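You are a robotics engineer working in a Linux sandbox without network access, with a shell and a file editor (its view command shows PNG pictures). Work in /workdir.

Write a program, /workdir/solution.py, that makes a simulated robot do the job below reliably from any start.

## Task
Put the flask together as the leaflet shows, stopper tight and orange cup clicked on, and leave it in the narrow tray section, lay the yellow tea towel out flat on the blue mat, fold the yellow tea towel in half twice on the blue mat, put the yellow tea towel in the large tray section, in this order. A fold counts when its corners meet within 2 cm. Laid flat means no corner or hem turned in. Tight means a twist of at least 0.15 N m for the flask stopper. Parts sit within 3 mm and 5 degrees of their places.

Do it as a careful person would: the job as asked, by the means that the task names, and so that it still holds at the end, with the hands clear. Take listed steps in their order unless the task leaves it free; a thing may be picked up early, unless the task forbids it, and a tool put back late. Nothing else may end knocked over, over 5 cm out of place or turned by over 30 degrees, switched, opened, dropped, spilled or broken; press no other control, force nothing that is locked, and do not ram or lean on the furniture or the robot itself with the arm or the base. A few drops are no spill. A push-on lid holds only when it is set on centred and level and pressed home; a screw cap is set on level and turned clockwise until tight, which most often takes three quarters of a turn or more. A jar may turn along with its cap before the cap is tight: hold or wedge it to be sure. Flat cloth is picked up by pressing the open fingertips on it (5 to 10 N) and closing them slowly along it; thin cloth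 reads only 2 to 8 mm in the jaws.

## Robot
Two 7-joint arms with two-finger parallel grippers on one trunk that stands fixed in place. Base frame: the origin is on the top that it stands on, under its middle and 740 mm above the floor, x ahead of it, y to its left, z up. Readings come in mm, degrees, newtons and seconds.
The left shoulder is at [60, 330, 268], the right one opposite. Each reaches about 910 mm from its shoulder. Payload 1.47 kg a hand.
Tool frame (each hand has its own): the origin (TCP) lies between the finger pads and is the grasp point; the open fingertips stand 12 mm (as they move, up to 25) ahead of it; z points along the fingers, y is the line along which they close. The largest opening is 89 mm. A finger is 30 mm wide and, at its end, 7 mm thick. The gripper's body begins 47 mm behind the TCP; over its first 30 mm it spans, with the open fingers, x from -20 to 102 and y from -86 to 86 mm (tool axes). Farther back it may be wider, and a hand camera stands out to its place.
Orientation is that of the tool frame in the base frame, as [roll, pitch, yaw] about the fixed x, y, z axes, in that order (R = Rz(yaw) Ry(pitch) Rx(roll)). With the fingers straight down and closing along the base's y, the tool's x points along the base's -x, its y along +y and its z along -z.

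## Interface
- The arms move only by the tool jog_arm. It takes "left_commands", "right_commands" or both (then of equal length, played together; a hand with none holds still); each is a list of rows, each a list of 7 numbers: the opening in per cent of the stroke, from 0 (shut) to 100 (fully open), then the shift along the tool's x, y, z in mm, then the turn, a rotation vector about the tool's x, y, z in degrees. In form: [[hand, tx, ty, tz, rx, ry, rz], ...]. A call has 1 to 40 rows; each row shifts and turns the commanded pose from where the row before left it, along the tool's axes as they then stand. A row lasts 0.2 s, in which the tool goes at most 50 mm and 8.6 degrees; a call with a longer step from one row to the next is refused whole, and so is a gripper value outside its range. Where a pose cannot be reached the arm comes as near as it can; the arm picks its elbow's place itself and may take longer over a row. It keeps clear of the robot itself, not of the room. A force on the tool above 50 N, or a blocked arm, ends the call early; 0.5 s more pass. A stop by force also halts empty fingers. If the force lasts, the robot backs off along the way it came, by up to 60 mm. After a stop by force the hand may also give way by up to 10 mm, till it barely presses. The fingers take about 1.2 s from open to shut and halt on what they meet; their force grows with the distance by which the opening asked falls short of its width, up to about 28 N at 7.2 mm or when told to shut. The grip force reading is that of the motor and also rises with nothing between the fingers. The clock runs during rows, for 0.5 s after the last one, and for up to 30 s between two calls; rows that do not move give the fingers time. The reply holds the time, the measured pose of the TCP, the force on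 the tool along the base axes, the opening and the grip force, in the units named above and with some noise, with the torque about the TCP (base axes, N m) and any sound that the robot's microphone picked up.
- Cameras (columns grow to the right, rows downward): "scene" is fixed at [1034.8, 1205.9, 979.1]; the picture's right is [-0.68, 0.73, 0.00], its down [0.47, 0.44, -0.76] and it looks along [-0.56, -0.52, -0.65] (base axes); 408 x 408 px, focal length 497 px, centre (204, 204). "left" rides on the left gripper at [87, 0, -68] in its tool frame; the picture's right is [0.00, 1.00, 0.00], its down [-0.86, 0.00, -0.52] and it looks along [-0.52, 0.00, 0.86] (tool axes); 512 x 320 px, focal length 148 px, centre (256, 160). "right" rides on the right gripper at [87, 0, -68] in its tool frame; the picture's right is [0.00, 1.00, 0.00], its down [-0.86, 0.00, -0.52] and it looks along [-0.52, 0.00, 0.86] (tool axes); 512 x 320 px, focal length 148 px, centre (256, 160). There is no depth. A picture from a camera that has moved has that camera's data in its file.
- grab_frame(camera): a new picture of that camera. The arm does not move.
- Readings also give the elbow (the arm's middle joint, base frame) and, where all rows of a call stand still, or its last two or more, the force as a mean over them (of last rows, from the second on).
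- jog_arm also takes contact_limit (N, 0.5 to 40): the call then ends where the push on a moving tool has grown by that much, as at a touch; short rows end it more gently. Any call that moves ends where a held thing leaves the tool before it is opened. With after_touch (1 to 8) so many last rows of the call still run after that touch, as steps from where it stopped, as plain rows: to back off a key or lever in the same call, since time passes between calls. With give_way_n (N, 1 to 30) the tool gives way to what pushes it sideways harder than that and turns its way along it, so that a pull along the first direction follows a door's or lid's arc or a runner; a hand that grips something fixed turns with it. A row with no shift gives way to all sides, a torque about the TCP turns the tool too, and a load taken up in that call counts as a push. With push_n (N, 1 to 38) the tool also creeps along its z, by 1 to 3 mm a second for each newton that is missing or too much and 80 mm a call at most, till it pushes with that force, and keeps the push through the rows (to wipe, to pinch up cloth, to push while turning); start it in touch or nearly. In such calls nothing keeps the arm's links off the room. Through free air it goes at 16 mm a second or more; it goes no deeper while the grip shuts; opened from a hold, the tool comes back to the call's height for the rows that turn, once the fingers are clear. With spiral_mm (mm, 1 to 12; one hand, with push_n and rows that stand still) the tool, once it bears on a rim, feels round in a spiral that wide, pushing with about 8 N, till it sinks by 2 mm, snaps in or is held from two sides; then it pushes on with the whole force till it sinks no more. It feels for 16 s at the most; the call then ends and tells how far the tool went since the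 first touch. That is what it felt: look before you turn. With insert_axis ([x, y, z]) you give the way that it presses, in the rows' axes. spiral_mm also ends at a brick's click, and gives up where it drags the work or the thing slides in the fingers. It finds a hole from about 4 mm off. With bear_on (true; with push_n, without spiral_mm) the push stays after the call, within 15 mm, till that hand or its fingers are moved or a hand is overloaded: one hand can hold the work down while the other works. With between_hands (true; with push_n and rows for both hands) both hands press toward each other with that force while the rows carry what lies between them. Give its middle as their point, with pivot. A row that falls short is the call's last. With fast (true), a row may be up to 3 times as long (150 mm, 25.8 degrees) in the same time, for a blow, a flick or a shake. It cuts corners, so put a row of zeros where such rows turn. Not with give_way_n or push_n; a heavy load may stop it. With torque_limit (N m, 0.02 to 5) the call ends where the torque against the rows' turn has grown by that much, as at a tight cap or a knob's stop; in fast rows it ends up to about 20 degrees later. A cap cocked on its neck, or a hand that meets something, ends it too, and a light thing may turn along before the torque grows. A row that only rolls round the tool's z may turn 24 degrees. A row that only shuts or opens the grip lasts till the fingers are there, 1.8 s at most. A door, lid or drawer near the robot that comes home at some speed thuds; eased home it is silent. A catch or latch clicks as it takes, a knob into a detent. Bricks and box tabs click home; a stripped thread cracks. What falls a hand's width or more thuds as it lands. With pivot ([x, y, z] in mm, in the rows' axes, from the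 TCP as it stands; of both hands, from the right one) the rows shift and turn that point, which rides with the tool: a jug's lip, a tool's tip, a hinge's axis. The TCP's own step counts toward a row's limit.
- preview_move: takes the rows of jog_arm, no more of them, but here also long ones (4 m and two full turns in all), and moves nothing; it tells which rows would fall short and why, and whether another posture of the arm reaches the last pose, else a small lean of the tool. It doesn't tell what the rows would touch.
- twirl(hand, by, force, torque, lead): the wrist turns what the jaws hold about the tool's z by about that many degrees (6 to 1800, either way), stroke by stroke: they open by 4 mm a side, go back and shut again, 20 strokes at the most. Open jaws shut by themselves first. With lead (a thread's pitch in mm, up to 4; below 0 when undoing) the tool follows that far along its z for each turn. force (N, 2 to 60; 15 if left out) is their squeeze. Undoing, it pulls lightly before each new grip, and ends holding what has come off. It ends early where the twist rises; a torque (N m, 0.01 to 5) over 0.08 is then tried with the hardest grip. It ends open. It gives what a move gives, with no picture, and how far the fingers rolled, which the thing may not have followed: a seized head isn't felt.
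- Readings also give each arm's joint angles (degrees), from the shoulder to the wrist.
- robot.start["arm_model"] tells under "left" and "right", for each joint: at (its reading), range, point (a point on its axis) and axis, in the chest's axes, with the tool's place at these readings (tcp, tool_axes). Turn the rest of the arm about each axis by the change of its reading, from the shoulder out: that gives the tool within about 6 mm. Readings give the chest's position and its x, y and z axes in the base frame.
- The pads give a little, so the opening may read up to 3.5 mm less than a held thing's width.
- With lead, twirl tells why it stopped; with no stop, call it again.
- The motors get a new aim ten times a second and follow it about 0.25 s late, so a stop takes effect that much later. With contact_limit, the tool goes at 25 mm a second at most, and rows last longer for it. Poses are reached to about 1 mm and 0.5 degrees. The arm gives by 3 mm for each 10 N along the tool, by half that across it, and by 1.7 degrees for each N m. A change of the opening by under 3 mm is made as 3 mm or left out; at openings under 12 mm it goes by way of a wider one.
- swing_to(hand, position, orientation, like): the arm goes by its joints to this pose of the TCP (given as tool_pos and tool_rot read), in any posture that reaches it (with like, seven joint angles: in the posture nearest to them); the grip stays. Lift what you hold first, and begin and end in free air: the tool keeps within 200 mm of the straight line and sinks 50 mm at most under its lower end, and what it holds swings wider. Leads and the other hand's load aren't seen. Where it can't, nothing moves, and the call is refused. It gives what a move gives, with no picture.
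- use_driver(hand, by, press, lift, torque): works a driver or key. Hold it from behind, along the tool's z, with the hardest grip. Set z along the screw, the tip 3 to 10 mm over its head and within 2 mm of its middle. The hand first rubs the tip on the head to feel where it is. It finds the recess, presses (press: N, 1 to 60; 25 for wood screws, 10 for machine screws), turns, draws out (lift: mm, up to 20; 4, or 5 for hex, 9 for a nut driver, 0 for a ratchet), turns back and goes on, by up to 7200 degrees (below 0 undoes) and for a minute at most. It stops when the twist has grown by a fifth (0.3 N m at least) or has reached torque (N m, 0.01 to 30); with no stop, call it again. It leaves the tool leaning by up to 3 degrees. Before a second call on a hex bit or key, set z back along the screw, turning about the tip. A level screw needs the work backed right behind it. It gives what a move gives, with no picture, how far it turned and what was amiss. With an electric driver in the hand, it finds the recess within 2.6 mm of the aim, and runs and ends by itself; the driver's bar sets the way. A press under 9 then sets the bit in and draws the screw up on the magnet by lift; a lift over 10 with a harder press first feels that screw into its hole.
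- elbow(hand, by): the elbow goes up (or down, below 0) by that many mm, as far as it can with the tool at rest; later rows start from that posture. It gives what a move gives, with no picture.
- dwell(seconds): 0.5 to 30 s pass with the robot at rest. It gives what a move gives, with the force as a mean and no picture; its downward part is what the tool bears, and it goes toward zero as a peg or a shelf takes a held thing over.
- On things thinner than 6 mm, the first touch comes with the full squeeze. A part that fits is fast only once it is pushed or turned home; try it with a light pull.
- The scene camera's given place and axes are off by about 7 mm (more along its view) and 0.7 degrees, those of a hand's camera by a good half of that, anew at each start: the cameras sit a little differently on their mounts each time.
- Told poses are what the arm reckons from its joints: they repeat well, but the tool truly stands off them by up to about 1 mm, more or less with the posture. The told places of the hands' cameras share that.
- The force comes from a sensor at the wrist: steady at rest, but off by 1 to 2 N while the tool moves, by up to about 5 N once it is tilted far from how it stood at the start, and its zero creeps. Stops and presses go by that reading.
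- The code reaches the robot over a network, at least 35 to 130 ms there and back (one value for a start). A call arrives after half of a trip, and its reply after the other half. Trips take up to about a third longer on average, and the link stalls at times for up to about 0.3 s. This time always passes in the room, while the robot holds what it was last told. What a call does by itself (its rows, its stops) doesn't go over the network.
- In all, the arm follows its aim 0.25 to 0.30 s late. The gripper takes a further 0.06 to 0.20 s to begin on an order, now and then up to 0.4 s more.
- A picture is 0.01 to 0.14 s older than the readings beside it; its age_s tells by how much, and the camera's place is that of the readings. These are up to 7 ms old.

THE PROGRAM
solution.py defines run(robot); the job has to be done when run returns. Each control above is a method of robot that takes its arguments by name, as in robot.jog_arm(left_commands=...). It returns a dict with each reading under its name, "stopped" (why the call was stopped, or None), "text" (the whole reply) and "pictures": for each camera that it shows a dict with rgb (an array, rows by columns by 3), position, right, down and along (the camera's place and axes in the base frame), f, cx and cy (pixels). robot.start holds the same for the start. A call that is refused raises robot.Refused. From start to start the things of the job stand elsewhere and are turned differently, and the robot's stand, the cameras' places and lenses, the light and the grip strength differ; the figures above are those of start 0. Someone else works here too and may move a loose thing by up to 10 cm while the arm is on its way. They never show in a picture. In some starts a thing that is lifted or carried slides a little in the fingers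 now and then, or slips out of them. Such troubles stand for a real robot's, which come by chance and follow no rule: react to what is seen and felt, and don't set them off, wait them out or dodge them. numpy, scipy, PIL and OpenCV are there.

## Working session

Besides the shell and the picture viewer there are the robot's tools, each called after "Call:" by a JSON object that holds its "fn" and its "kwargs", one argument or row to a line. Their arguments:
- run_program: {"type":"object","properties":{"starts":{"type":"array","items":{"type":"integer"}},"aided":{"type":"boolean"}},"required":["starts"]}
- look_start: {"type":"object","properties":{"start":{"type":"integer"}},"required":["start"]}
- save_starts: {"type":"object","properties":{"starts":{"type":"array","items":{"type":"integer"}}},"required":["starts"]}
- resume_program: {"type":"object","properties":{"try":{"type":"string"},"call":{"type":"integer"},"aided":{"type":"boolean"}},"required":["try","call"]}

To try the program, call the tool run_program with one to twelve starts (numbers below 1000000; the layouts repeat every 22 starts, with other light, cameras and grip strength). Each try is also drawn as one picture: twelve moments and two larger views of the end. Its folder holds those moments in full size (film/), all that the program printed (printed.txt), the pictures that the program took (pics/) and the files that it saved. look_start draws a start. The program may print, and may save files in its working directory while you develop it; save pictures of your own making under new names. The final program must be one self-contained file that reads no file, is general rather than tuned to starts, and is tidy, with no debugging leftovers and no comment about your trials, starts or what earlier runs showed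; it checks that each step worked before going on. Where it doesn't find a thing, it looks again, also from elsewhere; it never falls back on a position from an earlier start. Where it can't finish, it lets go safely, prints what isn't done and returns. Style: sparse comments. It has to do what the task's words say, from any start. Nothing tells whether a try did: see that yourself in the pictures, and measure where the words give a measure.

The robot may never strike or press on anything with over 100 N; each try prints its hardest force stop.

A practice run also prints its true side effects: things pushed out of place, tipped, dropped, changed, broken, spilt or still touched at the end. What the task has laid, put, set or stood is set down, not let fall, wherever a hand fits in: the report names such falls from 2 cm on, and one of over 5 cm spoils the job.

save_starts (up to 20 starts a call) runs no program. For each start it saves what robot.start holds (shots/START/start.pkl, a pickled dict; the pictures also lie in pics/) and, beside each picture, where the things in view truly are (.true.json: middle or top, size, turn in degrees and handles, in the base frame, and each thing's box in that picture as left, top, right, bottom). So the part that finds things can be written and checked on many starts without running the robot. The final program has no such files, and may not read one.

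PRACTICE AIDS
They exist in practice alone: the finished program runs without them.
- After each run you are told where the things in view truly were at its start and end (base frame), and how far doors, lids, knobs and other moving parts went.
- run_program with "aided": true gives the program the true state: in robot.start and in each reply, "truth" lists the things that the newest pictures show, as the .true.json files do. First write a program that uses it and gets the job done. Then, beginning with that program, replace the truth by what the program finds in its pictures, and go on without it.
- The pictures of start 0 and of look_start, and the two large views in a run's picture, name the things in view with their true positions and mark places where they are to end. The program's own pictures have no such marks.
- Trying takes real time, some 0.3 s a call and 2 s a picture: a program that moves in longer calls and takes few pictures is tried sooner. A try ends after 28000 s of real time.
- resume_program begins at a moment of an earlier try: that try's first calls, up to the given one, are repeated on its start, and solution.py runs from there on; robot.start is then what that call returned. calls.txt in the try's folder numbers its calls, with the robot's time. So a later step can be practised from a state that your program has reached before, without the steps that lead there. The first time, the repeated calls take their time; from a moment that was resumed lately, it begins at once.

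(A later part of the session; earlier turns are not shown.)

```bash
cd /workdir; cat src/g_flask.py src/r_main.py src/x1.py src/x5.py src/z_dev.py mk.sh
```

```text
# ---------------------------------------------------------------- the flask

HOLD_HEADING, HOLD_HEIGHT = 100.0, 65.0
WORK_YAW = HOLD_HEADING - 180
CLEAR = 235         # TCP height at which an empty hand passes over the flask


class FlaskWork:
    """The left hand builds the flask on a free spot while the right hand holds its body."""

    def __init__(self, bench, views):
        self.bench, self.arms = bench, bench.arms
        self.places = find_parts(views, PARTS)
        self.loose = list(PARTS)
        self.spot = self.neck = None
        self.foot = 0.0
        self.in_hand = np.zeros(3)
        self.towel = TABLE.xy[towel_mask(views[-1], bench.mat)]

    def free_spot(self):
        things = np.vstack([self.towel[::7], *self.places.values()])
        low = self.bench.mat.corner((0, -1))[1]

        def room(xy):
            hand = xy - np.outer(np.arange(0, 200, 20), direction(HOLD_HEADING))
            return min(np.linalg.norm(things[:, None] - hand, axis=2).min(), 120) - 0.2 * dist(xy, (435, low + 140))

        return max((np.array([x, y]) for x in (420, 435, 470) for y in np.arange(low + 90, 300, 15)), key=room)

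    def inspect(self, part, near, top):
        """Two pictures half a turn apart give a top's middle in line with the tool; None if it is not there."""
        arms, found = self.arms, []
        outward = arms.outward(LEFT, near)
        now = wrap(heading(arms.rot(LEFT)[:, 0]) - arms.outward(LEFT, arms.pos(LEFT)))
        if arms.width(LEFT) < 60:
            arms.set_grip({LEFT: 89})
        for side in (90, -90) if now > 0 else (-90, 90):
            arms.travel(LEFT, at(near, top + 90), down(outward + side), over=CLEAR)
            found.append(find_top(self.bench.look(LEFT), part, near, top))
            if found[-1] is None:
                return None
        tr(part)
        return np.mean(found, axis=0) if dist(*found) < 12 else None

    def locate(self, part):
        for attempt in range(4):
            if part in self.places:
                xy = self.inspect(part, self.places[part], part.height)
                if xy is not None:
                    self.places[part] = xy
                    return xy
            views = self.bench.tour(LEFT, LEFT_VIEWS, shift=(25 * attempt, -30 * attempt, 0))
            self.places = find_parts(views, self.loose, [] if self.neck is None else [(self.neck, 45)])
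            for other in self.loose: tr(other)
        raise Trouble(f'the {part.name} was not found')

    def grasp_yaw(self, part, xy, opening, failed):
        """The turn of the hand that leaves its fingers most room."""
        def room(yaw):
            tips = np.array([xy + direction(yaw + 90) * side * (opening / 2 + out) + direction(yaw) * along
                             for side in (-1, 1) for out in (0, 12) for along in (-15, 0, 15)])
            gaps = [np.linalg.norm(tips - place, axis=1).min() - other.width / 2
                    for other, place in self.places.items() if other is not part]
            shunned = any(abs(yaw - other) < 35 for other in failed)
            return min(14, self.bench.tray.outside(tips).min(), *gaps) - 0.02 * abs(yaw) - 50 * shunned
        return 0 if part is BODY else max(range(-70, 101, 10), key=room)

    def holds(self, part):
        return abs(self.arms.width(LEFT) - part.width + 1) < 4

    def grasp(self, part, top, yaw, opening):
        arms = self.arms
        arms.swing(LEFT, at(top, top[2] + 40), down(yaw))
        arms.set_grip({LEFT: opening})
        if arms.feel(LEFT, top[2] - part.depth + fingers(part.width), 4):
            arms.shift([LEFT], UP * 3)
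        if top[2] - arms.pos(LEFT)[2] + fingers(part.width) > part.depth / 2:
            arms.set_grip({LEFT: 0})
            if self.holds(part):
                self.in_hand = arms.rot(LEFT).T @ (top - arms.pos(LEFT)) * (1, 0, 1)
                return True
            arms.set_grip({LEFT: opening})
        log('grasp failed', part.name)
        arms.rise(LEFT, top[2] + 90)
        return False

    def pick(self, part):
        opening, yaws = min(part.width + 24, 89), []
        for _ in range(5):
            xy = self.locate(part)
            yaws.append(self.grasp_yaw(part, xy, opening, yaws))
            if self.grasp(part, at(xy, part.height), yaws[-1], opening):
                return
        raise Trouble(f'the {part.name} could not be gripped')

    def carry(self, part, top, yaw):
        """Bring the held part's top to a place, just clear of the other things; tell whether it is still held."""
        arms, rot = self.arms, down(yaw)
        goal = top - rot @ self.in_hand
        low = 66 + part.height + self.in_hand[2]
        turning = goal[:2] + direction(HOLD_HEADING) * (165 if goal[2] > low else 0)
        arms.rise(LEFT, low)
        for pos in at(turning, low), at(turning, goal[2]), goal:
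            if self.holds(part):
                arms.go(LEFT, pos, rot, step=28, around=True, hold=1)
                arms.tidy(LEFT)
        if not self.holds(part): log('slipped', part.name, arms.pos(LEFT))
        return self.holds(part)

    def top_held(self):
        return self.arms.pos(LEFT)[2] - self.in_hand[2]

    def let_go(self, part):
        self.arms.set_grip({LEFT: min(part.width + 20, 89)})
        self.arms.shift([LEFT], UP * (45 - self.in_hand[2]), step=25)

    def stand(self, part, xy, floor, yaw):
        """Carry the held part to a place and stand it there."""
        if not self.carry(part, at(xy, floor + part.height + 40), yaw):
            return False
        self.arms.feel(LEFT, floor + part.height + self.in_hand[2] - 6, 4)
        log('stand', part.name, self.top_held() - part.height - floor)
        held = self.holds(part)
        self.let_go(part)
        return held

    def hold_pose(self, back, z):
        along = at(direction(HOLD_HEADING), 0)
        return at(self.spot, z) - along * back, frame(along, UP)

    def set_up(self):
        """Stand the body on a free spot and take it in the right hand."""
        arms = self.arms
        self.spot = self.free_spot()
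        self.foot = 1.0 if self.bench.mat.outside(self.spot) < 25 else 0.0
        for _ in range(4):
            self.pick(BODY)
            if self.stand(BODY, self.spot, self.foot, WORK_YAW):
                self.places[BODY] = self.spot
                if dist(self.locate(BODY), self.spot) < 20:
                    break
        else:
            raise Trouble('the flask body could not be stood on a free spot')
        self.spot = self.places.pop(BODY)
        self.loose.remove(BODY)
        arms.swing(RIGHT, *self.hold_pose(200, 210))
        arms.go(RIGHT, *self.hold_pose(75, HOLD_HEIGHT), step=30)
        arms.go(RIGHT, *self.hold_pose(6, HOLD_HEIGHT), step=5, contact_limit=5)
        arms.set_grip({RIGHT: 0})
        if abs(arms.width(RIGHT) - BODY.width) > 5:
            raise Trouble('the right hand missed the flask')
        self.neck = self.inspect(BODY, self.spot, self.foot + BODY.height)
        if self.neck is None:
            raise Trouble('the neck of the flask was not found')

    def set_on(self, part, stack):
        """Fetch a part and lower it onto the flask, whose top is at `stack`."""
        arms = self.arms
        for _ in range(4):
            self.pick(part)
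            if self.carry(part, at(self.neck, self.foot + stack + part.height + 14), WORK_YAW):
                break
        else:
            raise Trouble(f'the {part.name} keeps slipping away')
        goal = self.foot + part.set_on
        arms.feel(LEFT, goal + self.in_hand[2] - (0 if part is STRAINER else 4), 8, step=3)
        log('set on', part.name, self.top_held() - goal)
        for _ in range(2):
            if self.top_held() > goal + 5:
                arms.push(LEFT, 9, spiral_mm=4)
                log('set on spiral', part.name, self.top_held() - goal)

    def press(self, part, force):
        """Press on the flask's top with the shut fingertips; tell whether the part is home."""
        arms = self.arms
        arms.go(LEFT, at(self.neck, self.foot + part.set_on + 45))
        arms.set_grip({LEFT: 0})
        arms.feel(LEFT, self.foot + part.home + 18, 2)
        if force:
            arms.push(LEFT, force)
        top = arms.tips(LEFT)[2] - self.foot
        log('press', part.name, top, top - part.home)
        arms.shift([LEFT], UP * 35)
        return abs(top - part.home) < 2.5

    def screw(self):
        """Turn the held stopper until it is tight."""
        arms = self.arms
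        arms.push(LEFT, 8)
        for _ in range(3):
            arms.call('twirl', {LEFT: None}, hand=LEFT, by=1000, force=28, torque=0.3, lead=3)
            log('twirl', arms.state['stopped'])
            if 'torque asked for' in arms.state['text']:
                return
        raise Trouble('the stopper does not come tight')

    def fit(self, part, stack):
        self.set_on(part, stack)
        if part is STOPPER:
            self.screw()
        if part is ORANGE_CUP:
            self.arms.push(LEFT, 14)
        self.let_go(part)
        if not self.press(part, 26 if part is ORANGE_CUP else 0):
            raise Trouble(f'the {part.name} does not sit in its place')
        self.loose.remove(part)
        self.places.pop(part, None)

    def free_right_hand(self):
        self.arms.set_grip({RIGHT: 89})
        self.arms.move({RIGHT: [self.hold_pose(75, HOLD_HEIGHT), self.hold_pose(200, 210)]}, step=30)
        self.arms.swing(RIGHT, *PARK)

    def find_flask(self, *guesses):
        """Find the standing flask at one of some (place, floor), or else anywhere on the table."""
        for xy, floor in guesses:
            self.neck, self.foot = self.inspect(FLASK, xy, floor + FLASK.height), floor
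            if self.neck is not None:
                return
        self.loose, self.places = [FLASK], {}
        self.neck, self.foot = self.locate(FLASK), 0.0

    def stow(self):
        arms, bench = self.arms, self.bench
        bench.check_tray()
        for attempt in range(4):
            place = bench.tray.world((NARROW_AT, 45))
            arms.set_grip({LEFT: 82})
            arms.travel(LEFT, at(self.neck, CLEAR + 30), down(WORK_YAW), over=CLEAR + 30)
            held = self.grasp(FLASK, at(self.neck, self.foot + FLASK.height), WORK_YAW, 82)
            if attempt == 0:
                self.free_right_hand()
            stood = held and self.stand(FLASK, place, TRAY_FLOOR, 0)
            self.find_flask(*[(place, TRAY_FLOOR), (self.neck, self.foot)][::1 if stood else -1])
            if not (stood and self.press(ORANGE_CUP, 0)) and not self.press(ORANGE_CUP, 20):
                raise Trouble('the orange cup has come off its seat')
            for part in PARTS: tr(part)
            if self.foot == TRAY_FLOOR and dist(self.neck, place) < 15:
                return
        raise Trouble('the flask does not stand in the narrow section')

    def run(self):
        self.set_up()
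        stack = BODY.height
        for part in STRAINER, STOPPER, WHITE_CUP, ORANGE_CUP:
            self.fit(part, stack)
            stack = part.home
        self.stow()


def run(robot):
    bench = Bench(robot)
    try:
        FlaskWork(bench, bench.survey()).run()
    except (Trouble, robot.Refused) as why:
        print('Flask:', why)
        return
    try:
        TowelWork(bench).run()
    except (Trouble, robot.Refused) as why:
        print('Towel:', why)


PATIENCE = 1e9
def run(robot):
    BUDGET[0] = 3300
    bench = Bench(robot)
    try:
        FlaskWork(bench, bench.survey()).run()
    except (Trouble, robot.Refused) as why:
        print('Flask:', why)
        return
    while time.time() - T0 < BUDGET[0] - 700:
        try:
            TowelWork(bench).run()
            log('DONE', round(mismatch()))
        except (Trouble, robot.Refused) as why:
            print('Towel:', why)
            break
        except TimeUp:
            break

def run(robot):
    bench = Bench(robot); arms = bench.arms
    restore(bench, '011_start2')
    v = claim()
    w = TowelWork(bench); tray = bench.tray
    def snap(s):
        bench.look(LEFT); log('note', s, arms.width(LEFT), arms.tips(LEFT).round(1)); tw()
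    box = w.overview().box
    across, along = box.axes
    packet = w.examine(box.corner((1, 1)), along, across, 1)
    across, along = packet.box.axes
    edge = packet.box.corner((1, 1))
    F = TRAY_FLOOR
    for kind in [['tilt', 'rim'], ['rim', 'base'], ['base', 'tilt']][v]:
        bite, inset = 68, 58
        log('VARIANT', kind)
        e = edge - inset * across
        if tray.outside(e) < 0:
            openings, yaw = (bite + 12, 6), heading(across)
            start, shut = [tips_at(at(e + along * (o / 2 - bite), 13), down(yaw, -6, heading(along))) for o in openings]
            arms.travel(LEFT, start[0] + UP * 50, start[1], over=110)
            w.pinch({LEFT: Grasp(start, openings[0], shut)}, 8, rows=6)
            w.draw(e, -along, [(110, 100), (150, 170), (150, 235)], yaw=yaw)
        else:
            w.take_edge(e, along, bite, 6); w.draw(e, -along, [(110, 100), (150, 170), (150, 235)])
        snap('hang')
        corner, along, across = tray.world((190 if kind == 'rim' else 152, -76)), tray.axes[0], -tray.axes[1]
        line, yaw = (corner - inset * across, along), heading(across)
        hanging, end = 212 - bite, 12 - bite
        w.draw(*line, [(-192, 235)], 30, yaw)
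        w.draw(*line, [(-200, F + hanging + 30)], 15, yaw)
        def pose(u, z, lean, opening=0):
            rot = down(yaw, lean, heading(along))
            side = rot[:, 1] * np.sign(rot[:2, 1] @ along)
            return at(line[0] + along * u, F + z) + side * opening / 2 - rot[:, 2] * fingers(opening), rot
        if kind == 'tilt':
            marks = [(-204, hanging + 6, 0), (-172, hanging - 18, 0), (end - 58, 66, 15), (end - 23, 32, 30), (end - 4, 22, 30)]
            arms.move({LEFT: [pose(*m) for m in marks]}, 16, hold=1)
            snap('before')
            arms.grip[LEFT] = arms.percent(40)
            arms.move({LEFT: [pose(end - 4, 22, 30, 40)]}, 3, hold=2)
            snap('open')
            arms.move({LEFT: [pose(end + 10, 19, 30, 40), pose(10, 19, 30, 40), pose(10, 70, 30, 40)]}, 10)
        else:
            marks = [(-204, hanging + 6), (-172, hanging - 18), (end - 58, 66), (end - 23, 38), (end, 34)]
            w.draw(*line, [(u, F + z) for u, z in marks], 16, yaw)
            snap('before')
            arms.set_grip({LEFT: 70})
            arms.shift([LEFT], UP * 50)
        corner = tray.world((150, -76))
        def see():
            try: return w.examine(corner, along, across, F)
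            except Trouble as e: log('note', e)
        see()
        back = 55 if kind == 'rim' else 25
        pos, rot = tips_at(at(tray.world((back - 15, 0)), F + 6), down(tray.yaw))
        arms.travel(LEFT, pos + UP * 50, rot, over=110)
        arms.set_grip({LEFT: 70})
        arms.go(LEFT, pos + UP * 15)
        arms.feel(LEFT, pos[2] - 16, 4)
        arms.push(LEFT, 6)
        n = back // 5
        arms.jog({LEFT: [[arms.grip[LEFT], -5, 0, 0, 0, 0, 0]] * n + arms.still(LEFT, 2)}, push_n=6)
        log('note dragged', arms.tips(LEFT).round(1), arms.force(LEFT))
        arms.shift([LEFT], UP * 50, step=20)
        packet = see()
        c = np.array(TRUTH['yellow tea towel']['own_corners'])[:, :2]
        edge = c[np.argmax(c @ along)]

# ---- dev only
import time, pickle
T0 = time.time()
import os
LOG = open('trace.txt', 'a')
START = int(os.getcwd().split('start')[-1].split('_')[0]) if 'start' in os.getcwd() else 0
VAR = dict(lay=START % 3, fold=START % 3, stow=START // 3 % 3)
BUDGET = [1e9]
class TimeUp(BaseException): pass
def log(*a):
    print(*a, file=LOG, flush=True)
    if a[0] in ('length', 'STAGE spread', 'LAY') and time.time() - T0 > BUDGET[0] + (200 if a[0] == 'LAY' else 0): raise TimeUp
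def load_chains():
    s = pickle.load(open('/workdir/shots/1/start.pkl', 'rb'))
    return {h: Chain(s['arm_model'][h], np.array(s['chest position'])) for h in (LEFT, RIGHT)}
NCALL = [0]
def trace(arms, name, args):
    s = arms.state
    NCALL[0] += 1
    hands = [h for h in (LEFT, RIGHT) if h + '_commands' in args or args.get('hand') == h] or [LEFT, RIGHT]
    known = ('t:', 'left_', 'right_', 'chest', 'left joints allow', 'right joints allow', 'stops so far', 'hardest press', 'the left forearm leant XX')
    extra = [l for l in s['text'].split('\n') if not l.startswith(known)]
    opts = {k: v for k, v in args.items() if not k.endswith('_commands') and k not in ('hand', 'position', 'orientation', 'like')}
    line = '  [%d|%.1f|%.0f] %s %s' % (NCALL[0], s['t'], time.time() - T0, name, opts or '')
    for h in hands:
        line += ' %s p%s r%s F%s M%s w%.1f g%.0f q%s' % (h[0].upper(), s[h + '_tool_pos'], [round(v) for v in s[h + '_tool_rot']], s[h + '_force'], s[h + '_moment'], s[h + '_grip_width'], s[h + '_grasp_force'], [round(v) for v in s[h + '_joint angles']])
    log(line.replace(', ', ','), [e[:150] for e in extra] or '')

TRUTH = {}
NPIC = [0]
def record(arms, camera, reply, tag=''):
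    seen = {t['name']: t for t in reply.get('truth', [])}
    TRUTH.update(seen)
    arms.truth = TRUTH
    os.makedirs('data', exist_ok=True)
    NPIC[0] += 1
    NCALL[0] += 1
    keep = {k: v for k, v in reply.items() if k not in ('pictures', 'text', 'truth')}
    pickle.dump(dict(camera=camera, picture=reply['pictures'][camera], truth=dict(TRUTH), seen=list(seen), state=keep), open('data/%03d.pkl' % NPIC[0], 'wb'))
    log('  PIC', NPIC[0], camera, 'call', NCALL[0])
TNAME = {'strainer': 'tea strainer', 'stopper': 'flask stopper', 'flask': 'orange cup'}
def tr(part):
    t = TRUTH.get(TNAME.get(part.name, part.name))
    if t: log('   TRUTH', part.name, t['centre'], t['tilt'], t['yaw'], t['foot_top_z'])
def tw():
    t = TRUTH.get('yellow tea towel')
    if t:
        c = np.array(t['own_corners'])
        log('   TOWEL', [[int(v) for v in k] for k in c], t['lies_open'], t['top_z'], 'd', [round(dist(c[i, :2], c[j, :2])) for i in range(4) for j in range(i)])
def near_corner(xy):
    t = TRUTH.get('yellow tea towel')
    if not t: return None
    d = [dist(c[:2], xy) for c in t['own_corners']]
    return 'c%d@%d' % (np.argmin(d), min(d))

def restore(bench, run):
    """Calibration of an earlier try, for resumed runs."""
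    cache = f'/workdir/runs/{run}/bench.pkl'
    if not os.path.exists(cache):
        ds = [pickle.load(open(f'/workdir/runs/{run}/data/{k:03d}.pkl', 'rb')) for k in range(1, 9)]
        vs = [View(d['picture'], bench.lens[d['camera']]) for d in ds]
        views, others = vs[:2] + vs[5:7], vs[2:5]
        balance(views); balance(others)
        mat = calibrate(views + vs[7:], rough_mat(views), True)
        calibrate(others, mat, False)
        tray = find_tray(views)
        pickle.dump(({h: (l.mount, l.gain) for h, l in bench.lens.items()}, (mat.centre, mat.size, mat.yaw), (tray.centre, tray.size, tray.yaw)), open(cache, 'wb'))
    lens, mat, tray = pickle.load(open(cache, 'rb'))
    for h, (m, g) in lens.items():
        bench.lens[h].mount, bench.lens[h].gain = m, g
    bench.mat, bench.tray = Box(*mat), Box(*tray)

def claim():
    """A running number, so that calls made together can try different things."""
    n = 0
    while True:
        try:
            os.mkdir(f'/workdir/viz/claim{n}')
            log('VARIANT', n, time.strftime('%H:%M:%S'))
            return n
        except FileExistsError:
            n += 1

def mismatch():
    c = TRUTH['yellow tea towel']['own_corners']
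    return max(dist(a[:2], b[:2]) for a in c for b in c)

def describe(s):
    log('sheet', s.box.centre.round(), 'w %d %d l %d %d flaps %.2f gaps %s diag %s' % (*s.spans[0], *s.spans[1], s.flaps, [round(s.gap(c)) for c in CORNERS], [round(dist(s.corner((-1, k)), s.corner((1, -k)))) for k in (-1, 1)]))
#!/bin/bash
# usage: mk.sh files...   (dev build)
cd /workdir/src; cat a_head.py b_motion.py c_view.py d_things.py e_cloth.py f_bench.py g_flask.py $(ls h_towel.py 2>/dev/null) z_dev.py "$@" > ../solution.py
rm -rf /workdir/viz/claim*; cd ..; python3 -c "import solution"; rm -f trace.txt
```

```bash
cd /workdir; ls runs | tail -20; for s in 72 76; do echo == $s; grep -E "STAGE|sheet|TOWEL|DONE|FLAT|note|LAY|^pinch|^span|^calib 10" runs/059_start$s/trace.txt | cut -c1-200 | head -70; done
```

```text
056_start64
056_start65
056_start66
056_start67
056_start68
057_start2
058_start2
059_start69
059_start70
059_start71
059_start72
059_start73
059_start74
059_start75
059_start76
059_start77
059_start78
059_start79
059_start80
060_start2
== 72
calib 10 [60, 65, 61, 105, 34] [  3.47   0.86 -10.67   0.45   0.36  -0.14] [ 2.668e+02  3.275e+02  4.083e+02  5.183e+02 -1.000e-01] 0.18
calib 10 [63, 63, 39] [ 2.1   2.86 -2.24 -0.3   0.13  0.12] [266.8 327.5 408.3 518.3   0. ] 0.15
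STAGE spread
   TOWEL [[369, 372, 2], [273, 313, 2], [314, 390, 55], [393, 537, 2]] 0.22 61.0 d [113, 58, 87, 167, 254, 167]
pinch [('left', array([276., 325.,  28.]), 3.2, 'c1@12')]
note shake [3.2]
   TOWEL [[332, 460, 10], [201, 632, 9], [359, 377, 2], [398, 265, 2]] 0.37 66.0 d [216, 87, 300, 206, 417, 119]
pinch [('left', array([394., 295.,  23.]), 0.0, 'c3@30')]
pinch [('left', array([392., 303.,  24.]), 2.4, 'c3@38')]
note shake [2.4]
   TOWEL [[355, 335, 2], [391, 194, 17], [295, 426, 2], [203, 633, 50]] 0.52 50.0 d [146, 109, 251, 335, 478, 227]
pinch [('right', array([384., 221.,  23.]), 2.4, 'c1@27')]
span 416.3161924316342 478.02712755150907 True 2.4 2.4
   TOWEL [[399, 281, 2], [231, 103, 9], [394, 450, 2], [196, 608, 20]] 0.54 25.0 d [245, 169, 383, 385, 506, 253]
pinch [('left', array([201., 595.,  23.]), 1.6, 'c3@13'), ('right', array([386., 283.,  21.]), 2.4, 'c0@12')]
LAY 1
span 348.5204819067889 398.70101414816156 True 1.6 2.4
note shake [1.6, 2.4]
   TOWEL [[470, 120, 2], [222, 100, 5], [223, 532, 9], [512, 529, -1]] 0.95 22.0 d [249, 480, 432, 411, 518, 289]
pinch [('left', array([237., 515.,  24.]), 1.6, 'c2@21'), ('right', array([237., 116.,  23.]), 11.1, 'c1@21')]
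LAY -1
span 384.5129345743005 412.9697174782352 False 1.6 11.1
   TOWEL [[439, 109, 2], [146, 117, 4], [157, 550, 10], [452, 540, 2]] 1.0 12.0 d [293, 523, 433, 431, 522, 295]
note tug
   TOWEL [[456, 108, 2], [163, 112, 2], [165, 548, 9], [461, 542, 2]] 1.0 12.0 d [293, 528, 436, 434, 523, 296]
   TOWEL [[456, 108, 2], [163, 112, 2], [165, 548, 9], [461, 542, 2]] 1.0 12.0 d [293, 528, 436, 434, 523, 296]
sheet [311. 328.] w 293 299 l 436 441 flaps 0.45 gaps [1, 1, 2, 3] diag [522, 527]
FLAT
STAGE fold1
pinch [('left', array([315., 529.,  24.]), 2.4, 'c3@146'), ('right', array([311., 128.,  23.]), 2.4, 'c0@146')]
   TOWEL [[441, 119, 3], [439, 117, 2], [441, 555, 2], [442, 550, 4]] 0.51 15.0 d [3, 436, 438, 431, 433, 5]
   TOWEL [[441, 119, 3], [439, 117, 2], [441, 555, 2], [442, 550, 4]] 0.51 15.0 d [3, 436, 438, 431, 433, 5]
sheet [368. 337.] w 149 153 l 438 442 flaps 0.37 gaps [-1, 1, 2, 2] diag [463, 461]
STAGE fold2
pinch [('left', array([404., 161.,  24.]), 7.6, 'c0@56')]
   TOWEL [[440, 558, 14], [435, 551, 13], [441, 555, 2], [442, 550, 3]] 0.26 19.0 d [9, 3, 7, 8, 7, 5]
sheet [369. 448.] w 146 153 l 222 226 flaps 0.40 gaps [-1, -1, 1, 2] diag [265, 267]
note pinned [424.4 481.5   4.7] [-2.3 -1.9  7.5]
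   TOWEL [[440, 560, 10], [440, 553, 10], [441, 555, 2], [442, 550, 3]] 0.26 18.0 d [7, 5, 2, 10, 4, 5]
sheet [370. 449.] w 146 153 l 222 227 flaps 0.28 gaps [-1, -1, 1, 1] diag [266, 268]
STAGE stow
   TOWEL [[440, 560, 10], [440, 553, 10], [441, 555, 2], [442, 550, 3]] 0.26 18.0 d [7, 5, 2, 10, 4, 5]
sheet [369. 449.] w 146 153 l 222 227 flaps 0.28 gaps [-1, -1, 1, 1] diag [266, 268]
pinch [('left', array([388., 497.,  24.]), 7.6, 'c3@75')]
   TOWEL [[429, 747, 18], [425, 751, 26], [401, 752, 7], [410, 753, 7]] 0.25 36.0 d [6, 28, 24, 20, 15, 9]
sheet [328. 810.] w 151 168 l 212 235 flaps 0.35 gaps [2, 0, -13, -2] diag [272, 283]
note pinned [358.  756.    9.5] [-0.5 -1.7  7.3]
   TOWEL [[433, 746, 12], [430, 748, 15], [402, 752, 7], [409, 754, 7]] 0.26 33.0 d [4, 32, 28, 25, 22, 7]
sheet [332. 811.] w 150 168 l 214 235 flaps 0.29 gaps [3, -1, -15, -6] diag [270, 283]
note pinned [327.2 848.6   8.5] [-0.3 -1.6  6.3]
note pinned [357.4 848.6   8.6] [ 0.2 -1.5  6.4]
   TOWEL [[453, 746, 8], [451, 748, 12], [420, 753, 7], [427, 756, 7]] 0.25 30.0 d [3, 34, 31, 28, 25, 8]
sheet [338. 814.] w 147 170 l 225 240 flaps 0.34 gaps [-4, -1, 11, 7] diag [283, 264]
note pinned [357.7 756.3   9.6] [-0.4 -0.9  7.3]
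   TOWEL [[454, 747, 7], [454, 749, 29], [426, 756, 7], [432, 758, 7]] 0.26 31.0 d [2, 29, 29, 25, 24, 6]
sheet [344. 814.] w 163 170 l 222 244 flaps 0.31 gaps [-4, 0, 5, 12] diag [281, 269]
STAGE spread
   TOWEL [[454, 747, 7], [454, 749, 29], [426, 756, 7], [432, 758, 7]] 0.26 31.0 d [2, 29, 29, 25, 24, 6]
   TOWEL [[454, 747, 7], [454, 749, 29], [426, 756, 7], [432, 758, 7]] 0.26 31.0 d [2, 29, 29, 25, 24, 6]
note unfold [411.04 788.96]
pinch [('left', array([412., 790.,  31.]), 1.9, 'c2@36')]
note shake [1.9]
   TOWEL [[289, 441, 2], [207, 663, 1], [391, 283, 15], [310, 180, 14]] 0.48 32.0 d [237, 188, 422, 262, 494, 131]
pinch [('left', array([199., 640.,  23.]), 3.5, 'c1@24')]
note shake [3.5]
   TOWEL [[311, 420, 2], [203, 631, 20], [435, 285, 14], [336, 187, 11]] 0.46 52.0 d [237, 183, 417, 234, 463, 139]
pinch [('left', array([311., 207.,  26.]), 2.4, 'c3@31')]
note shake [2.4]
   TOWEL [[343, 189, 7], [394, 213, 8], [226, 515, 2], [251, 520, 2]] 0.39 40.0 d [56, 346, 346, 344, 339, 25]
pinch [('left', array([355., 217.,  23.]), 2.7, 'c0@30')]
== 76
calib 10 [35, 63, 54, 108, 33] [ 1.89 -0.65 -8.66  0.17  0.18 -0.25] [266.9 276.9 409.1 518.9  -0. ] 0.18
calib 10 [58, 64, 42] [-1.86  2.5   5.3   0.55 -0.12  0.54] [2.669e+02 2.769e+02 4.091e+02 5.189e+02 1.000e-01] 0.17
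STAGE spread
   TOWEL [[337, 298, 2], [254, 252, 2], [164, 336, 2], [371, 480, 2]] 0.32 58.0 d [95, 177, 123, 185, 256, 252]
pinch [('left', array([355., 457.,  23.]), 2.0, 'c3@28')]
note shake [2.0]
   TOWEL [[383, 260, 6], [346, 107, 7], [292, 423, 2], [221, 550, 1]] 0.52 44.0 d [157, 187, 321, 332, 460, 145]
pinch [('right', array([346., 134.,  23.]), 2.4, 'c1@27')]
span 436.16576963219774 498.91282425932667 True 2.0 2.4
   TOWEL [[410, 214, 6], [212, 35, 17], [386, 401, 11], [236, 543, 4]] 0.52 31.0 d [267, 189, 405, 372, 509, 207]
pinch [('left', array([216., 526.,  23.]), 2.4, 'c3@26'), ('right', array([383., 218.,  22.]), 3.2, 'c0@27')]
LAY 1
span 336.2967941187469 401.0262564773162 True 2.4 3.2
note shake [2.4, 3.2]
   TOWEL [[497, 66, 12], [222, 67, 7], [252, 503, 2], [483, 484, 1]] 0.89 25.0 d [275, 501, 437, 418, 492, 232]
pinch [('left', array([267., 484.,  25.]), 2.4, 'c2@24'), ('right', array([237.,  84.,  24.]), 2.8, 'c1@23')]
LAY -1
span 385.7806513520244 410.13063621347044 True 2.4 2.8
   TOWEL [[416, 121, 11], [132, 89, 2], [104, 524, 2], [375, 549, 1]] 0.96 16.0 d [286, 510, 436, 430, 520, 272]
note tug
   TOWEL [[458, 119, 7], [168, 91, 2], [129, 527, 2], [422, 552, 1]] 1.0 8.0 d [291, 524, 438, 434, 526, 294]
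   TOWEL [[458, 119, 7], [168, 91, 2], [129, 527, 2], [422, 552, 1]] 1.0 8.0 d [291, 524, 438, 434, 526, 294]
sheet [294. 322.] w 295 297 l 437 441 flaps 0.43 gaps [0, 2, 5, 1] diag [527, 522]
   TOWEL [[458, 119, 7], [168, 91, 2], [129, 527, 2], [422, 552, 1]] 1.0 8.0 d [291, 524, 438, 434, 526, 294]
pinch [('left', array([402., 532.,  24.]), 2.8, 'c3@28'), ('right', array([437., 136.,  23.]), 4.0, 'c0@27')]
LAY 1
span 383.12928143745205 402.7268875420265 True 2.8 3.6
   TOWEL [[493, 73, 13], [222, 65, 2], [222, 503, 2], [475, 499, 1]] 0.92 22.0 d [271, 508, 438, 426, 502, 253]
pinch [('left', array([238., 486.,  26.]), 2.4, 'c2@23'), ('right', array([240.,  81.,  24.]), 2.8, 'c1@24')]
LAY -1
span 389.78085462749 411.43948321656603 True 2.4 2.8
   TOWEL [[415, 119, 12], [130, 92, 2], [107, 527, 2], [378, 549, 1]] 0.96 16.0 d [286, 511, 436, 432, 520, 272]
note tug
   TOWEL [[457, 116, 14], [168, 93, 2], [135, 527, 2], [425, 548, 1]] 1.0 14.0 d [290, 522, 435, 433, 523, 291]
   TOWEL [[457, 116, 14], [168, 93, 2], [135, 527, 2], [425, 548, 1]] 1.0 14.0 d [290, 522, 435, 433, 523, 291]
sheet [296. 322.] w 294 298 l 436 439 flaps 0.44 gaps [0, 3, 4, 3] diag [523, 521]
   TOWEL [[457, 116, 14], [168, 93, 2], [135, 527, 2], [425, 548, 1]] 1.0 14.0 d [290, 522, 435, 433, 523, 291]
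pinch [('left', array([404., 528.,  24.]), 2.8, 'c3@28'), ('right', array([439., 132.,  23.]), 2.8, 'c0@24')]
LAY 1
span 382.6551550729006 403.6179673736058 True 2.8 2.8
   TOWEL [[494, 74, 15], [222, 66, 2], [224, 503, 2], [471, 499, 2]] 0.9 29.0 d [272, 507, 437, 426, 499, 247]
pinch [('left', array([241., 485.,  26.]), 2.4, 'c2@24'), ('right', array([240.,  83.,  24.]), 2.4, 'c1@25')]
LAY -1
span 386.70749439007164 408.4126501560373 True 2.4 2.4
   TOWEL [[427, 72, 13], [140, 69, 2], [142, 502, 3], [425, 504, 2]] 0.97 16.0 d [287, 516, 433, 432, 520, 283]
note tug
   TOWEL [[455, 72, 16], [166, 69, 2], [165, 507, 2], [457, 506, 2]] 1.0 16.0 d [289, 523, 438, 434, 525, 292]
   TOWEL [[455, 72, 16], [166, 69, 2], [165, 507, 2], [457, 506, 2]] 1.0 16.0 d [289, 523, 438, 434, 525, 292]
sheet [311. 289.] w 293 297 l 437 440 flaps 0.46 gaps [1, 3, 6, 3] diag [524, 521]
FLAT
STAGE fold1
pinch [('left', array([311., 490.,  25.]), 2.8, 'c2@146'), ('right', array([314.,  88.,  23.]), 2.8, 'c0@141')]
   TOWEL [[432, 69, 19], [439, 67, 13], [440, 503, 5], [443, 500, 5]] 0.51 19.0 d [7, 434, 436, 431, 433, 4]
   TOWEL [[432, 69, 19], [439, 67, 13], [440, 503, 5], [443, 500, 5]] 0.51 19.0 d [7, 434, 436, 431, 433, 4]
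sheet [369. 284.] w 146 152 l 437 440 flaps 0.35 gaps [-1, -1, 10, 3] diag [458, 457]
STAGE fold2
pinch [('left', array([406., 110.,  23.]), 8.8, 'c0@48')]
   TOWEL [[434, 502, 6], [437, 492, 17], [440, 503, 3], [443, 500, 4]] 0.27 21.0 d [10, 6, 11, 9, 10, 4]
sheet [370. 394.] w 145 154 l 216 218 flaps 0.30 gaps [1, -1, -1, 2] diag [257, 262]
note pinned [423.8 429.1   4.8] [-1.2 -0.8  6.5]
   TOWEL [[437, 502, 5], [439, 497, 12], [440, 503, 2], [442, 501, 3]] 0.27 15.0 d [5, 3, 6, 5, 5, 3]
sheet [370. 394.] w 145 154 l 217 218 flaps 0.23 gaps [1, -1, 0, 2] diag [256, 261]
STAGE stow
   TOWEL [[437, 502, 5], [439, 497, 12], [440, 503, 2], [442, 501, 3]] 0.27 15.0 d [5, 3, 6, 5, 5, 3]
sheet [370. 394.] w 146 154 l 216 218 flaps 0.23 gaps [1, -1, 0, 2] diag [256, 261]
pinch [('left', array([389., 439.,  24.]), 7.6, 'c1@76')]
   TOWEL [[398, 699, 21], [390, 691, 36], [415, 693, 7], [405, 694, 10]] 0.25 41.0 d [11, 18, 25, 9, 15, 10]
sheet [313. 749.] w 149 168 l 223 239 flaps 0.32 gaps [1, -3, -12, 1] diag [273, 291]
note pinned [334.9 699.9   9.7] [-1.  -0.6  7.9]
   TOWEL [[416, 702, 12], [413, 697, 20], [424, 702, 7], [424, 694, 7]] 0.26 29.0 d [6, 8, 12, 11, 11, 8]
```

```bash
cd /workdir; grep -n "LAY -1" runs/059_start76/trace.txt; awk '/LAY -1/{c++} c==1 && n<22 {print; n++}' runs/059_start76/trace.txt | cut -c1-420; echo; awk '/LAY -1/{c++} c==3 && n<22 {print; n++}' runs/059_start76/trace.txt | cut -c1-420
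```

```text
321:LAY -1
405:LAY -1
489:LAY -1
848:LAY -1
LAY -1
  [247|527.8|1304] jog_arm  L p[267.3,483.8,119.5] r[-180,0,86] F[-0.2,-0.2,-0.3] M[0.0,-0.07,0.02] w2.4 g28 q[-36,-35,0,167,0,48,49] R p[237.9,83.7,118.6] r[180,0,86] F[0.1,0.6,0.0] M[-0.08,-0.01,-0.02] w2.8 g4 q[63,5,4,130,-1,45,-18] 
  [248|530.4|1318] jog_arm  L p[403.5,476.6,325.9] r[180,0,90] F[-0.2,-0.3,-0.6] M[0.05,-0.05,-0.01] w2.4 g28 q[-33,-21,8,122,3,79,64] R p[405.0,91.6,324.9] r[-180,0,90] F[0.2,0.5,0.2] M[-0.06,0.02,-0.02] w2.8 g4 q[52,14,-2,84,0,82,-39] 
  [249|532.3|1327] jog_arm {'contact_limit': 2} L p[404.2,489.3,325.1] r[180,0,90] F[0.2,-2.5,-0.2] M[0.04,0.0,-0.01] w2.4 g27 q[-33,-20,7,121,2,79,63] R p[404.1,79.3,325.5] r[-180,0,90] F[0.1,2.3,0.2] M[-0.02,0.02,-0.01] w2.8 g4 q[51,11,-2,87,0,82,-40] ["stopped in row 5 (right hand): the force on the tool changed by as much as was asked; the commanded pose now lies on the row's line, as far along as t"]
span 385.7806513520244 410.13063621347044 True 2.4 2.8
  [250|534.6|1337] jog_arm  L p[544.4,488.0,325.6] r[180,0,90] F[-0.2,-0.6,-0.4] M[0.06,-0.04,-0.02] w2.4 g28 q[-29,6,12,94,-2,80,73] R p[545.2,82.5,324.2] r[-180,0,90] F[-0.1,0.5,0.3] M[-0.04,-0.03,-0.02] w2.8 g4 q[42,40,-3,44,2,96,-51] 
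  [251|539.8|1363] jog_arm  L p[170.1,495.0,55.2] r[-180,16,90] F[-0.1,-1.1,-0.3] M[0.02,-0.05,0.0] w2.4 g28 q[-48,-24,-17,170,0,47,27] R p[171.9,82.2,54.9] r[180,0,90] F[0.3,1.4,0.5] M[-0.04,0.01,-0.02] w2.8 g4 q[66,10,8,138,-3,33,-14] 
  [252|541.5|1368] jog_arm  L p[171.0,494.7,55.1] r[-180,16,90] F[0.0,-0.3,-0.2] M[0.04,0.0,0.0] w39.6 g0 q[-48,-24,-17,170,0,47,27] R p[172.2,82.3,55.0] r[180,0,90] F[0.1,0.6,0.2] M[-0.1,-0.01,-0.02] w40.0 g0 q[66,10,8,138,-2,33,-14] 
  [253|542.9|1372] jog_arm  L p[192.8,489.5,37.3] r[-180,16,90] F[-0.2,-0.5,-0.1] M[0.07,-0.04,0.01] w39.6 g0 q[-43,-17,-16,170,5,41,28] R p[194.4,88.5,32.7] r[-180,0,90] F[-0.5,0.1,0.6] M[-0.02,-0.09,-0.02] w40.0 g0 q[65,15,7,135,-4,30,-16] 
  [254|545.1|1382] jog_arm  L p[125.7,517.2,37.8] r[-180,16,90] F[0.2,-0.6,-0.1] M[0.06,-0.02,0.0] w39.2 g0 q[-54,-18,-24,170,-5,43,19] R p[126.6,59.7,32.9] r[180,0,90] F[0.3,0.5,0.0] M[-0.08,0.04,-0.02] w40.0 g0 q[69,9,11,145,-4,27,-8] 
  [255|546.0|1385] jog_arm  L p[125.6,517.2,37.7] r[-180,16,90] F[-0.1,-0.7,0.1] M[0.08,-0.06,0.01] w39.2 g0 q[-54,-18,-24,170,-5,43,19] R p[126.8,59.9,32.9] r[180,0,90] F[0.3,0.6,0.1] M[-0.09,0.04,-0.02] w40.0 g0 q[69,9,11,144,-4,27,-8] 
  [256|547.4|1390] jog_arm  L p[114.6,517.9,136.3] r[-180,16,90] F[0.4,-0.3,-0.1] M[0.05,0.05,-0.02] w39.6 g0 q[-58,-39,-20,163,-8,70,22] R p[116.9,58.7,129.6] r[180,0,90] F[-0.1,0.1,0.2] M[-0.03,-0.02,-0.02] w40.0 g0 q[69,-6,13,142,2,45,-10] 
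  [257|548.3|1391] jog_arm  R p[117.2,58.8,169.6] r[180,0,90] F[-0.1,0.3,0.1] M[-0.06,-0.02,-0.01] w40.0 g0 q[73,-10,9,138,2,52,-10] 
  [258|549.9|1393] swing_to  R p[329.9,-120.5,300.3] r[-180,0,50] F[0.4,0.6,0.3] M[-0.09,0.05,-0.02] w40.0 g0 q[38,-27,0,131,0,76,-12] 
  [259|552.1|1395] swing_to  L p[345.3,284.0,330.5] r[-180,0,0] F[0.2,0.0,-0.3] M[0.0,0.03,0.01] w39.6 g0 q[8,-37,1,133,0,84,9] 
  PIC 31 left call 260
   TOWEL [[416, 121, 11], [132, 89, 2], [104, 524, 2], [375, 549, 1]] 0.96 16.0 d [286, 510, 436, 430, 520, 272]
box [258. 320.] [295. 450.] 5 0.963
note tug
  [261|554.7|1398] swing_to  L p[337.3,511.9,130.1] r[-180,0,90] F[0.0,-0.3,0.0] M[0.06,0.0,0.02] w39.6 g0 q[-33,-18,0,153,0,45,57] 
  [262|556.0|1401] jog_arm  L p[337.2,512.1,71.0] r[-180,0,90] F[-0.1,-0.5,0.0] M[0.09,-0.02,0.01] w39.6 g0 q[-33,-9,0,156,0,33,57] 
  [263|557.8|1403] swing_to  R p[376.8,153.8,130.2] r[-180,0,90] F[0.0,0.3,0.3] M[-0.05,0.0,-0.01] w40.0 g0 q[58,26,-1,98,0,56,-33] 

LAY -1
  [381|771.2|1895] jog_arm  L p[240.7,488.2,120.6] r[180,8,90] F[0.4,-0.6,-0.4] M[0.03,0.04,-0.01] w2.4 g28 q[-45,-34,0,165,6,55,41] R p[240.7,83.6,119.1] r[180,0,90] F[0.5,0.4,0.5] M[-0.03,0.03,-0.03] w2.4 g29 q[63,5,4,130,-1,45,-23] 
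  [382|773.8|1903] jog_arm  L p[405.0,478.5,325.3] r[180,0,90] F[0.0,-0.1,-0.3] M[0.0,-0.03,0.01] w2.4 g28 q[-40,-21,13,121,5,79,62] R p[404.6,90.9,325.1] r[180,0,90] F[0.2,0.3,0.6] M[-0.04,0.02,-0.01] w2.4 g27 q[52,13,-2,85,0,82,-39] 
  [383|775.7|1908] jog_arm {'contact_limit': 2} L p[404.7,489.5,324.5] r[180,0,90] F[0.0,-1.9,-0.2] M[-0.01,-0.02,0.01] w2.4 g28 q[-40,-20,13,121,4,79,61] R p[404.4,81.0,324.6] r[180,0,90] F[0.3,2.3,0.0] M[-0.04,0.01,-0.04] w2.4 g27 q[51,12,-2,87,0,82,-40] ["stopped in row 5 (left hand): the force on the tool changed by as much as was asked; the commanded pose now lies on the row's line, as far along as th"]
span 386.70749439007164 408.4126501560373 True 2.4 2.4
  [384|777.9|1914] jog_arm  L p[544.9,487.1,325.1] r[-180,0,90] F[0.1,-0.3,-0.2] M[-0.02,0.01,0.0] w2.4 g28 q[-35,6,19,94,-2,80,74] R p[544.6,82.5,324.7] r[-180,0,90] F[0.1,0.5,0.2] M[-0.02,-0.02,-0.03] w2.4 g28 q[42,40,-3,44,2,96,-51] 
  [385|783.1|1930] jog_arm  L p[170.0,492.2,55.6] r[-180,16,90] F[0.1,-0.7,-0.3] M[0.03,-0.01,0.0] w2.4 g28 q[-53,-24,-11,171,4,47,25] R p[170.5,81.1,56.6] r[-180,0,90] F[0.6,0.9,0.5] M[-0.05,0.04,-0.03] w2.4 g28 q[67,9,8,138,-2,33,-14] 
  [386|784.6|1934] jog_arm  L p[170.5,493.5,55.6] r[-180,16,90] F[0.2,-0.3,-0.1] M[0.04,0.03,0.0] w40.4 g0 q[-53,-24,-11,170,4,47,25] R p[170.7,81.2,56.8] r[-180,0,90] F[0.4,0.3,0.5] M[-0.04,0.05,-0.03] w39.6 g0 q[67,9,8,138,-2,33,-14] 
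  [387|786.0|1937] jog_arm  L p[193.0,487.5,38.1] r[-180,16,90] F[0.5,-0.2,-0.1] M[0.01,0.07,-0.02] w40.4 g0 q[-48,-17,-10,170,8,41,26] R p[193.1,87.1,33.9] r[-180,0,90] F[0.5,0.3,0.4] M[-0.05,0.08,-0.02] w39.6 g0 q[65,14,7,136,-3,30,-16] 
  [388|788.2|1944] jog_arm  L p[125.5,515.4,38.4] r[-180,16,90] F[0.2,0.0,0.0] M[-0.01,0.02,0.0] w40.4 g0 q[-59,-18,-17,170,-2,43,17] R p[125.9,59.2,34.3] r[-180,0,90] F[0.2,0.3,0.5] M[-0.05,0.03,-0.04] w39.6 g0 q[69,8,11,145,-3,27,-8] 
  [389|789.1|1946] jog_arm  L p[125.7,515.3,38.3] r[-180,16,90] F[0.1,0.0,-0.1] M[-0.01,0.01,0.0] w40.4 g0 q[-59,-18,-17,170,-2,43,17] R p[126.0,59.6,34.6] r[-180,0,90] F[0.5,0.5,0.4] M[-0.07,0.08,-0.03] w39.6 g0 q[69,8,11,145,-3,27,-8] 
  [390|790.7|1948] jog_arm  L p[115.3,514.4,137.6] r[-180,16,90] F[-0.1,0.0,-0.3] M[-0.03,-0.01,0.0] w40.4 g0 q[-63,-39,-15,163,-5,70,20] R p[114.9,57.9,133.3] r[-180,0,90] F[0.3,0.1,0.1] M[-0.02,0.03,-0.03] w39.6 g0 q[69,-7,13,141,2,46,-10] 
  [391|791.5|1949] jog_arm  R p[115.7,58.4,169.7] r[-180,0,90] F[0.1,0.5,0.3] M[-0.06,0.01,-0.01] w39.6 g0 q[69,-11,13,138,3,52,-11] 
  [392|793.0|1951] swing_to  R p[330.0,-120.9,300.1] r[-180,0,50] F[0.3,0.3,0.4] M[-0.04,0.07,-0.02] w39.6 g0 q[38,-27,-1,131,0,76,-12] 
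  [393|796.0|1954] swing_to  L p[344.8,286.0,329.9] r[-180,0,0] F[-0.1,-0.1,-0.2] M[0.01,-0.03,0.02] w40.4 g0 q[8,-37,0,133,0,84,9] 
  PIC 47 left call 394
   TOWEL [[427, 72, 13], [140, 69, 2], [142, 502, 3], [425, 504, 2]] 0.97 16.0 d [287, 516, 433, 432, 520, 283]
box [284. 290.] [303. 454.] 0 1.047
note tug
  [395|798.1|1956] swing_to  L p[386.7,473.9,129.9] r[-180,0,90] F[0.1,0.5,0.2] M[-0.06,0.01,0.01] w40.4 g0 q[-23,-13,-1,148,0,45,67] 
  [396|800.1|1957] jog_arm  L p[386.5,472.2,71.1] r[-180,0,90] F[0.0,0.2,-0.2] M[-0.04,-0.01,0.0] w40.4 g0 q[-22,-4,-1,152,0,33,67] 
  [397|802.0|1959] swing_to  R p[388.5,108.4,130.2] r[-180,0,90] F[0.4,0.4,0.6] M[-0.06,0.04,-0.02] w39.6 g0 q[52,21,2,107,-1,52,-36] 
```

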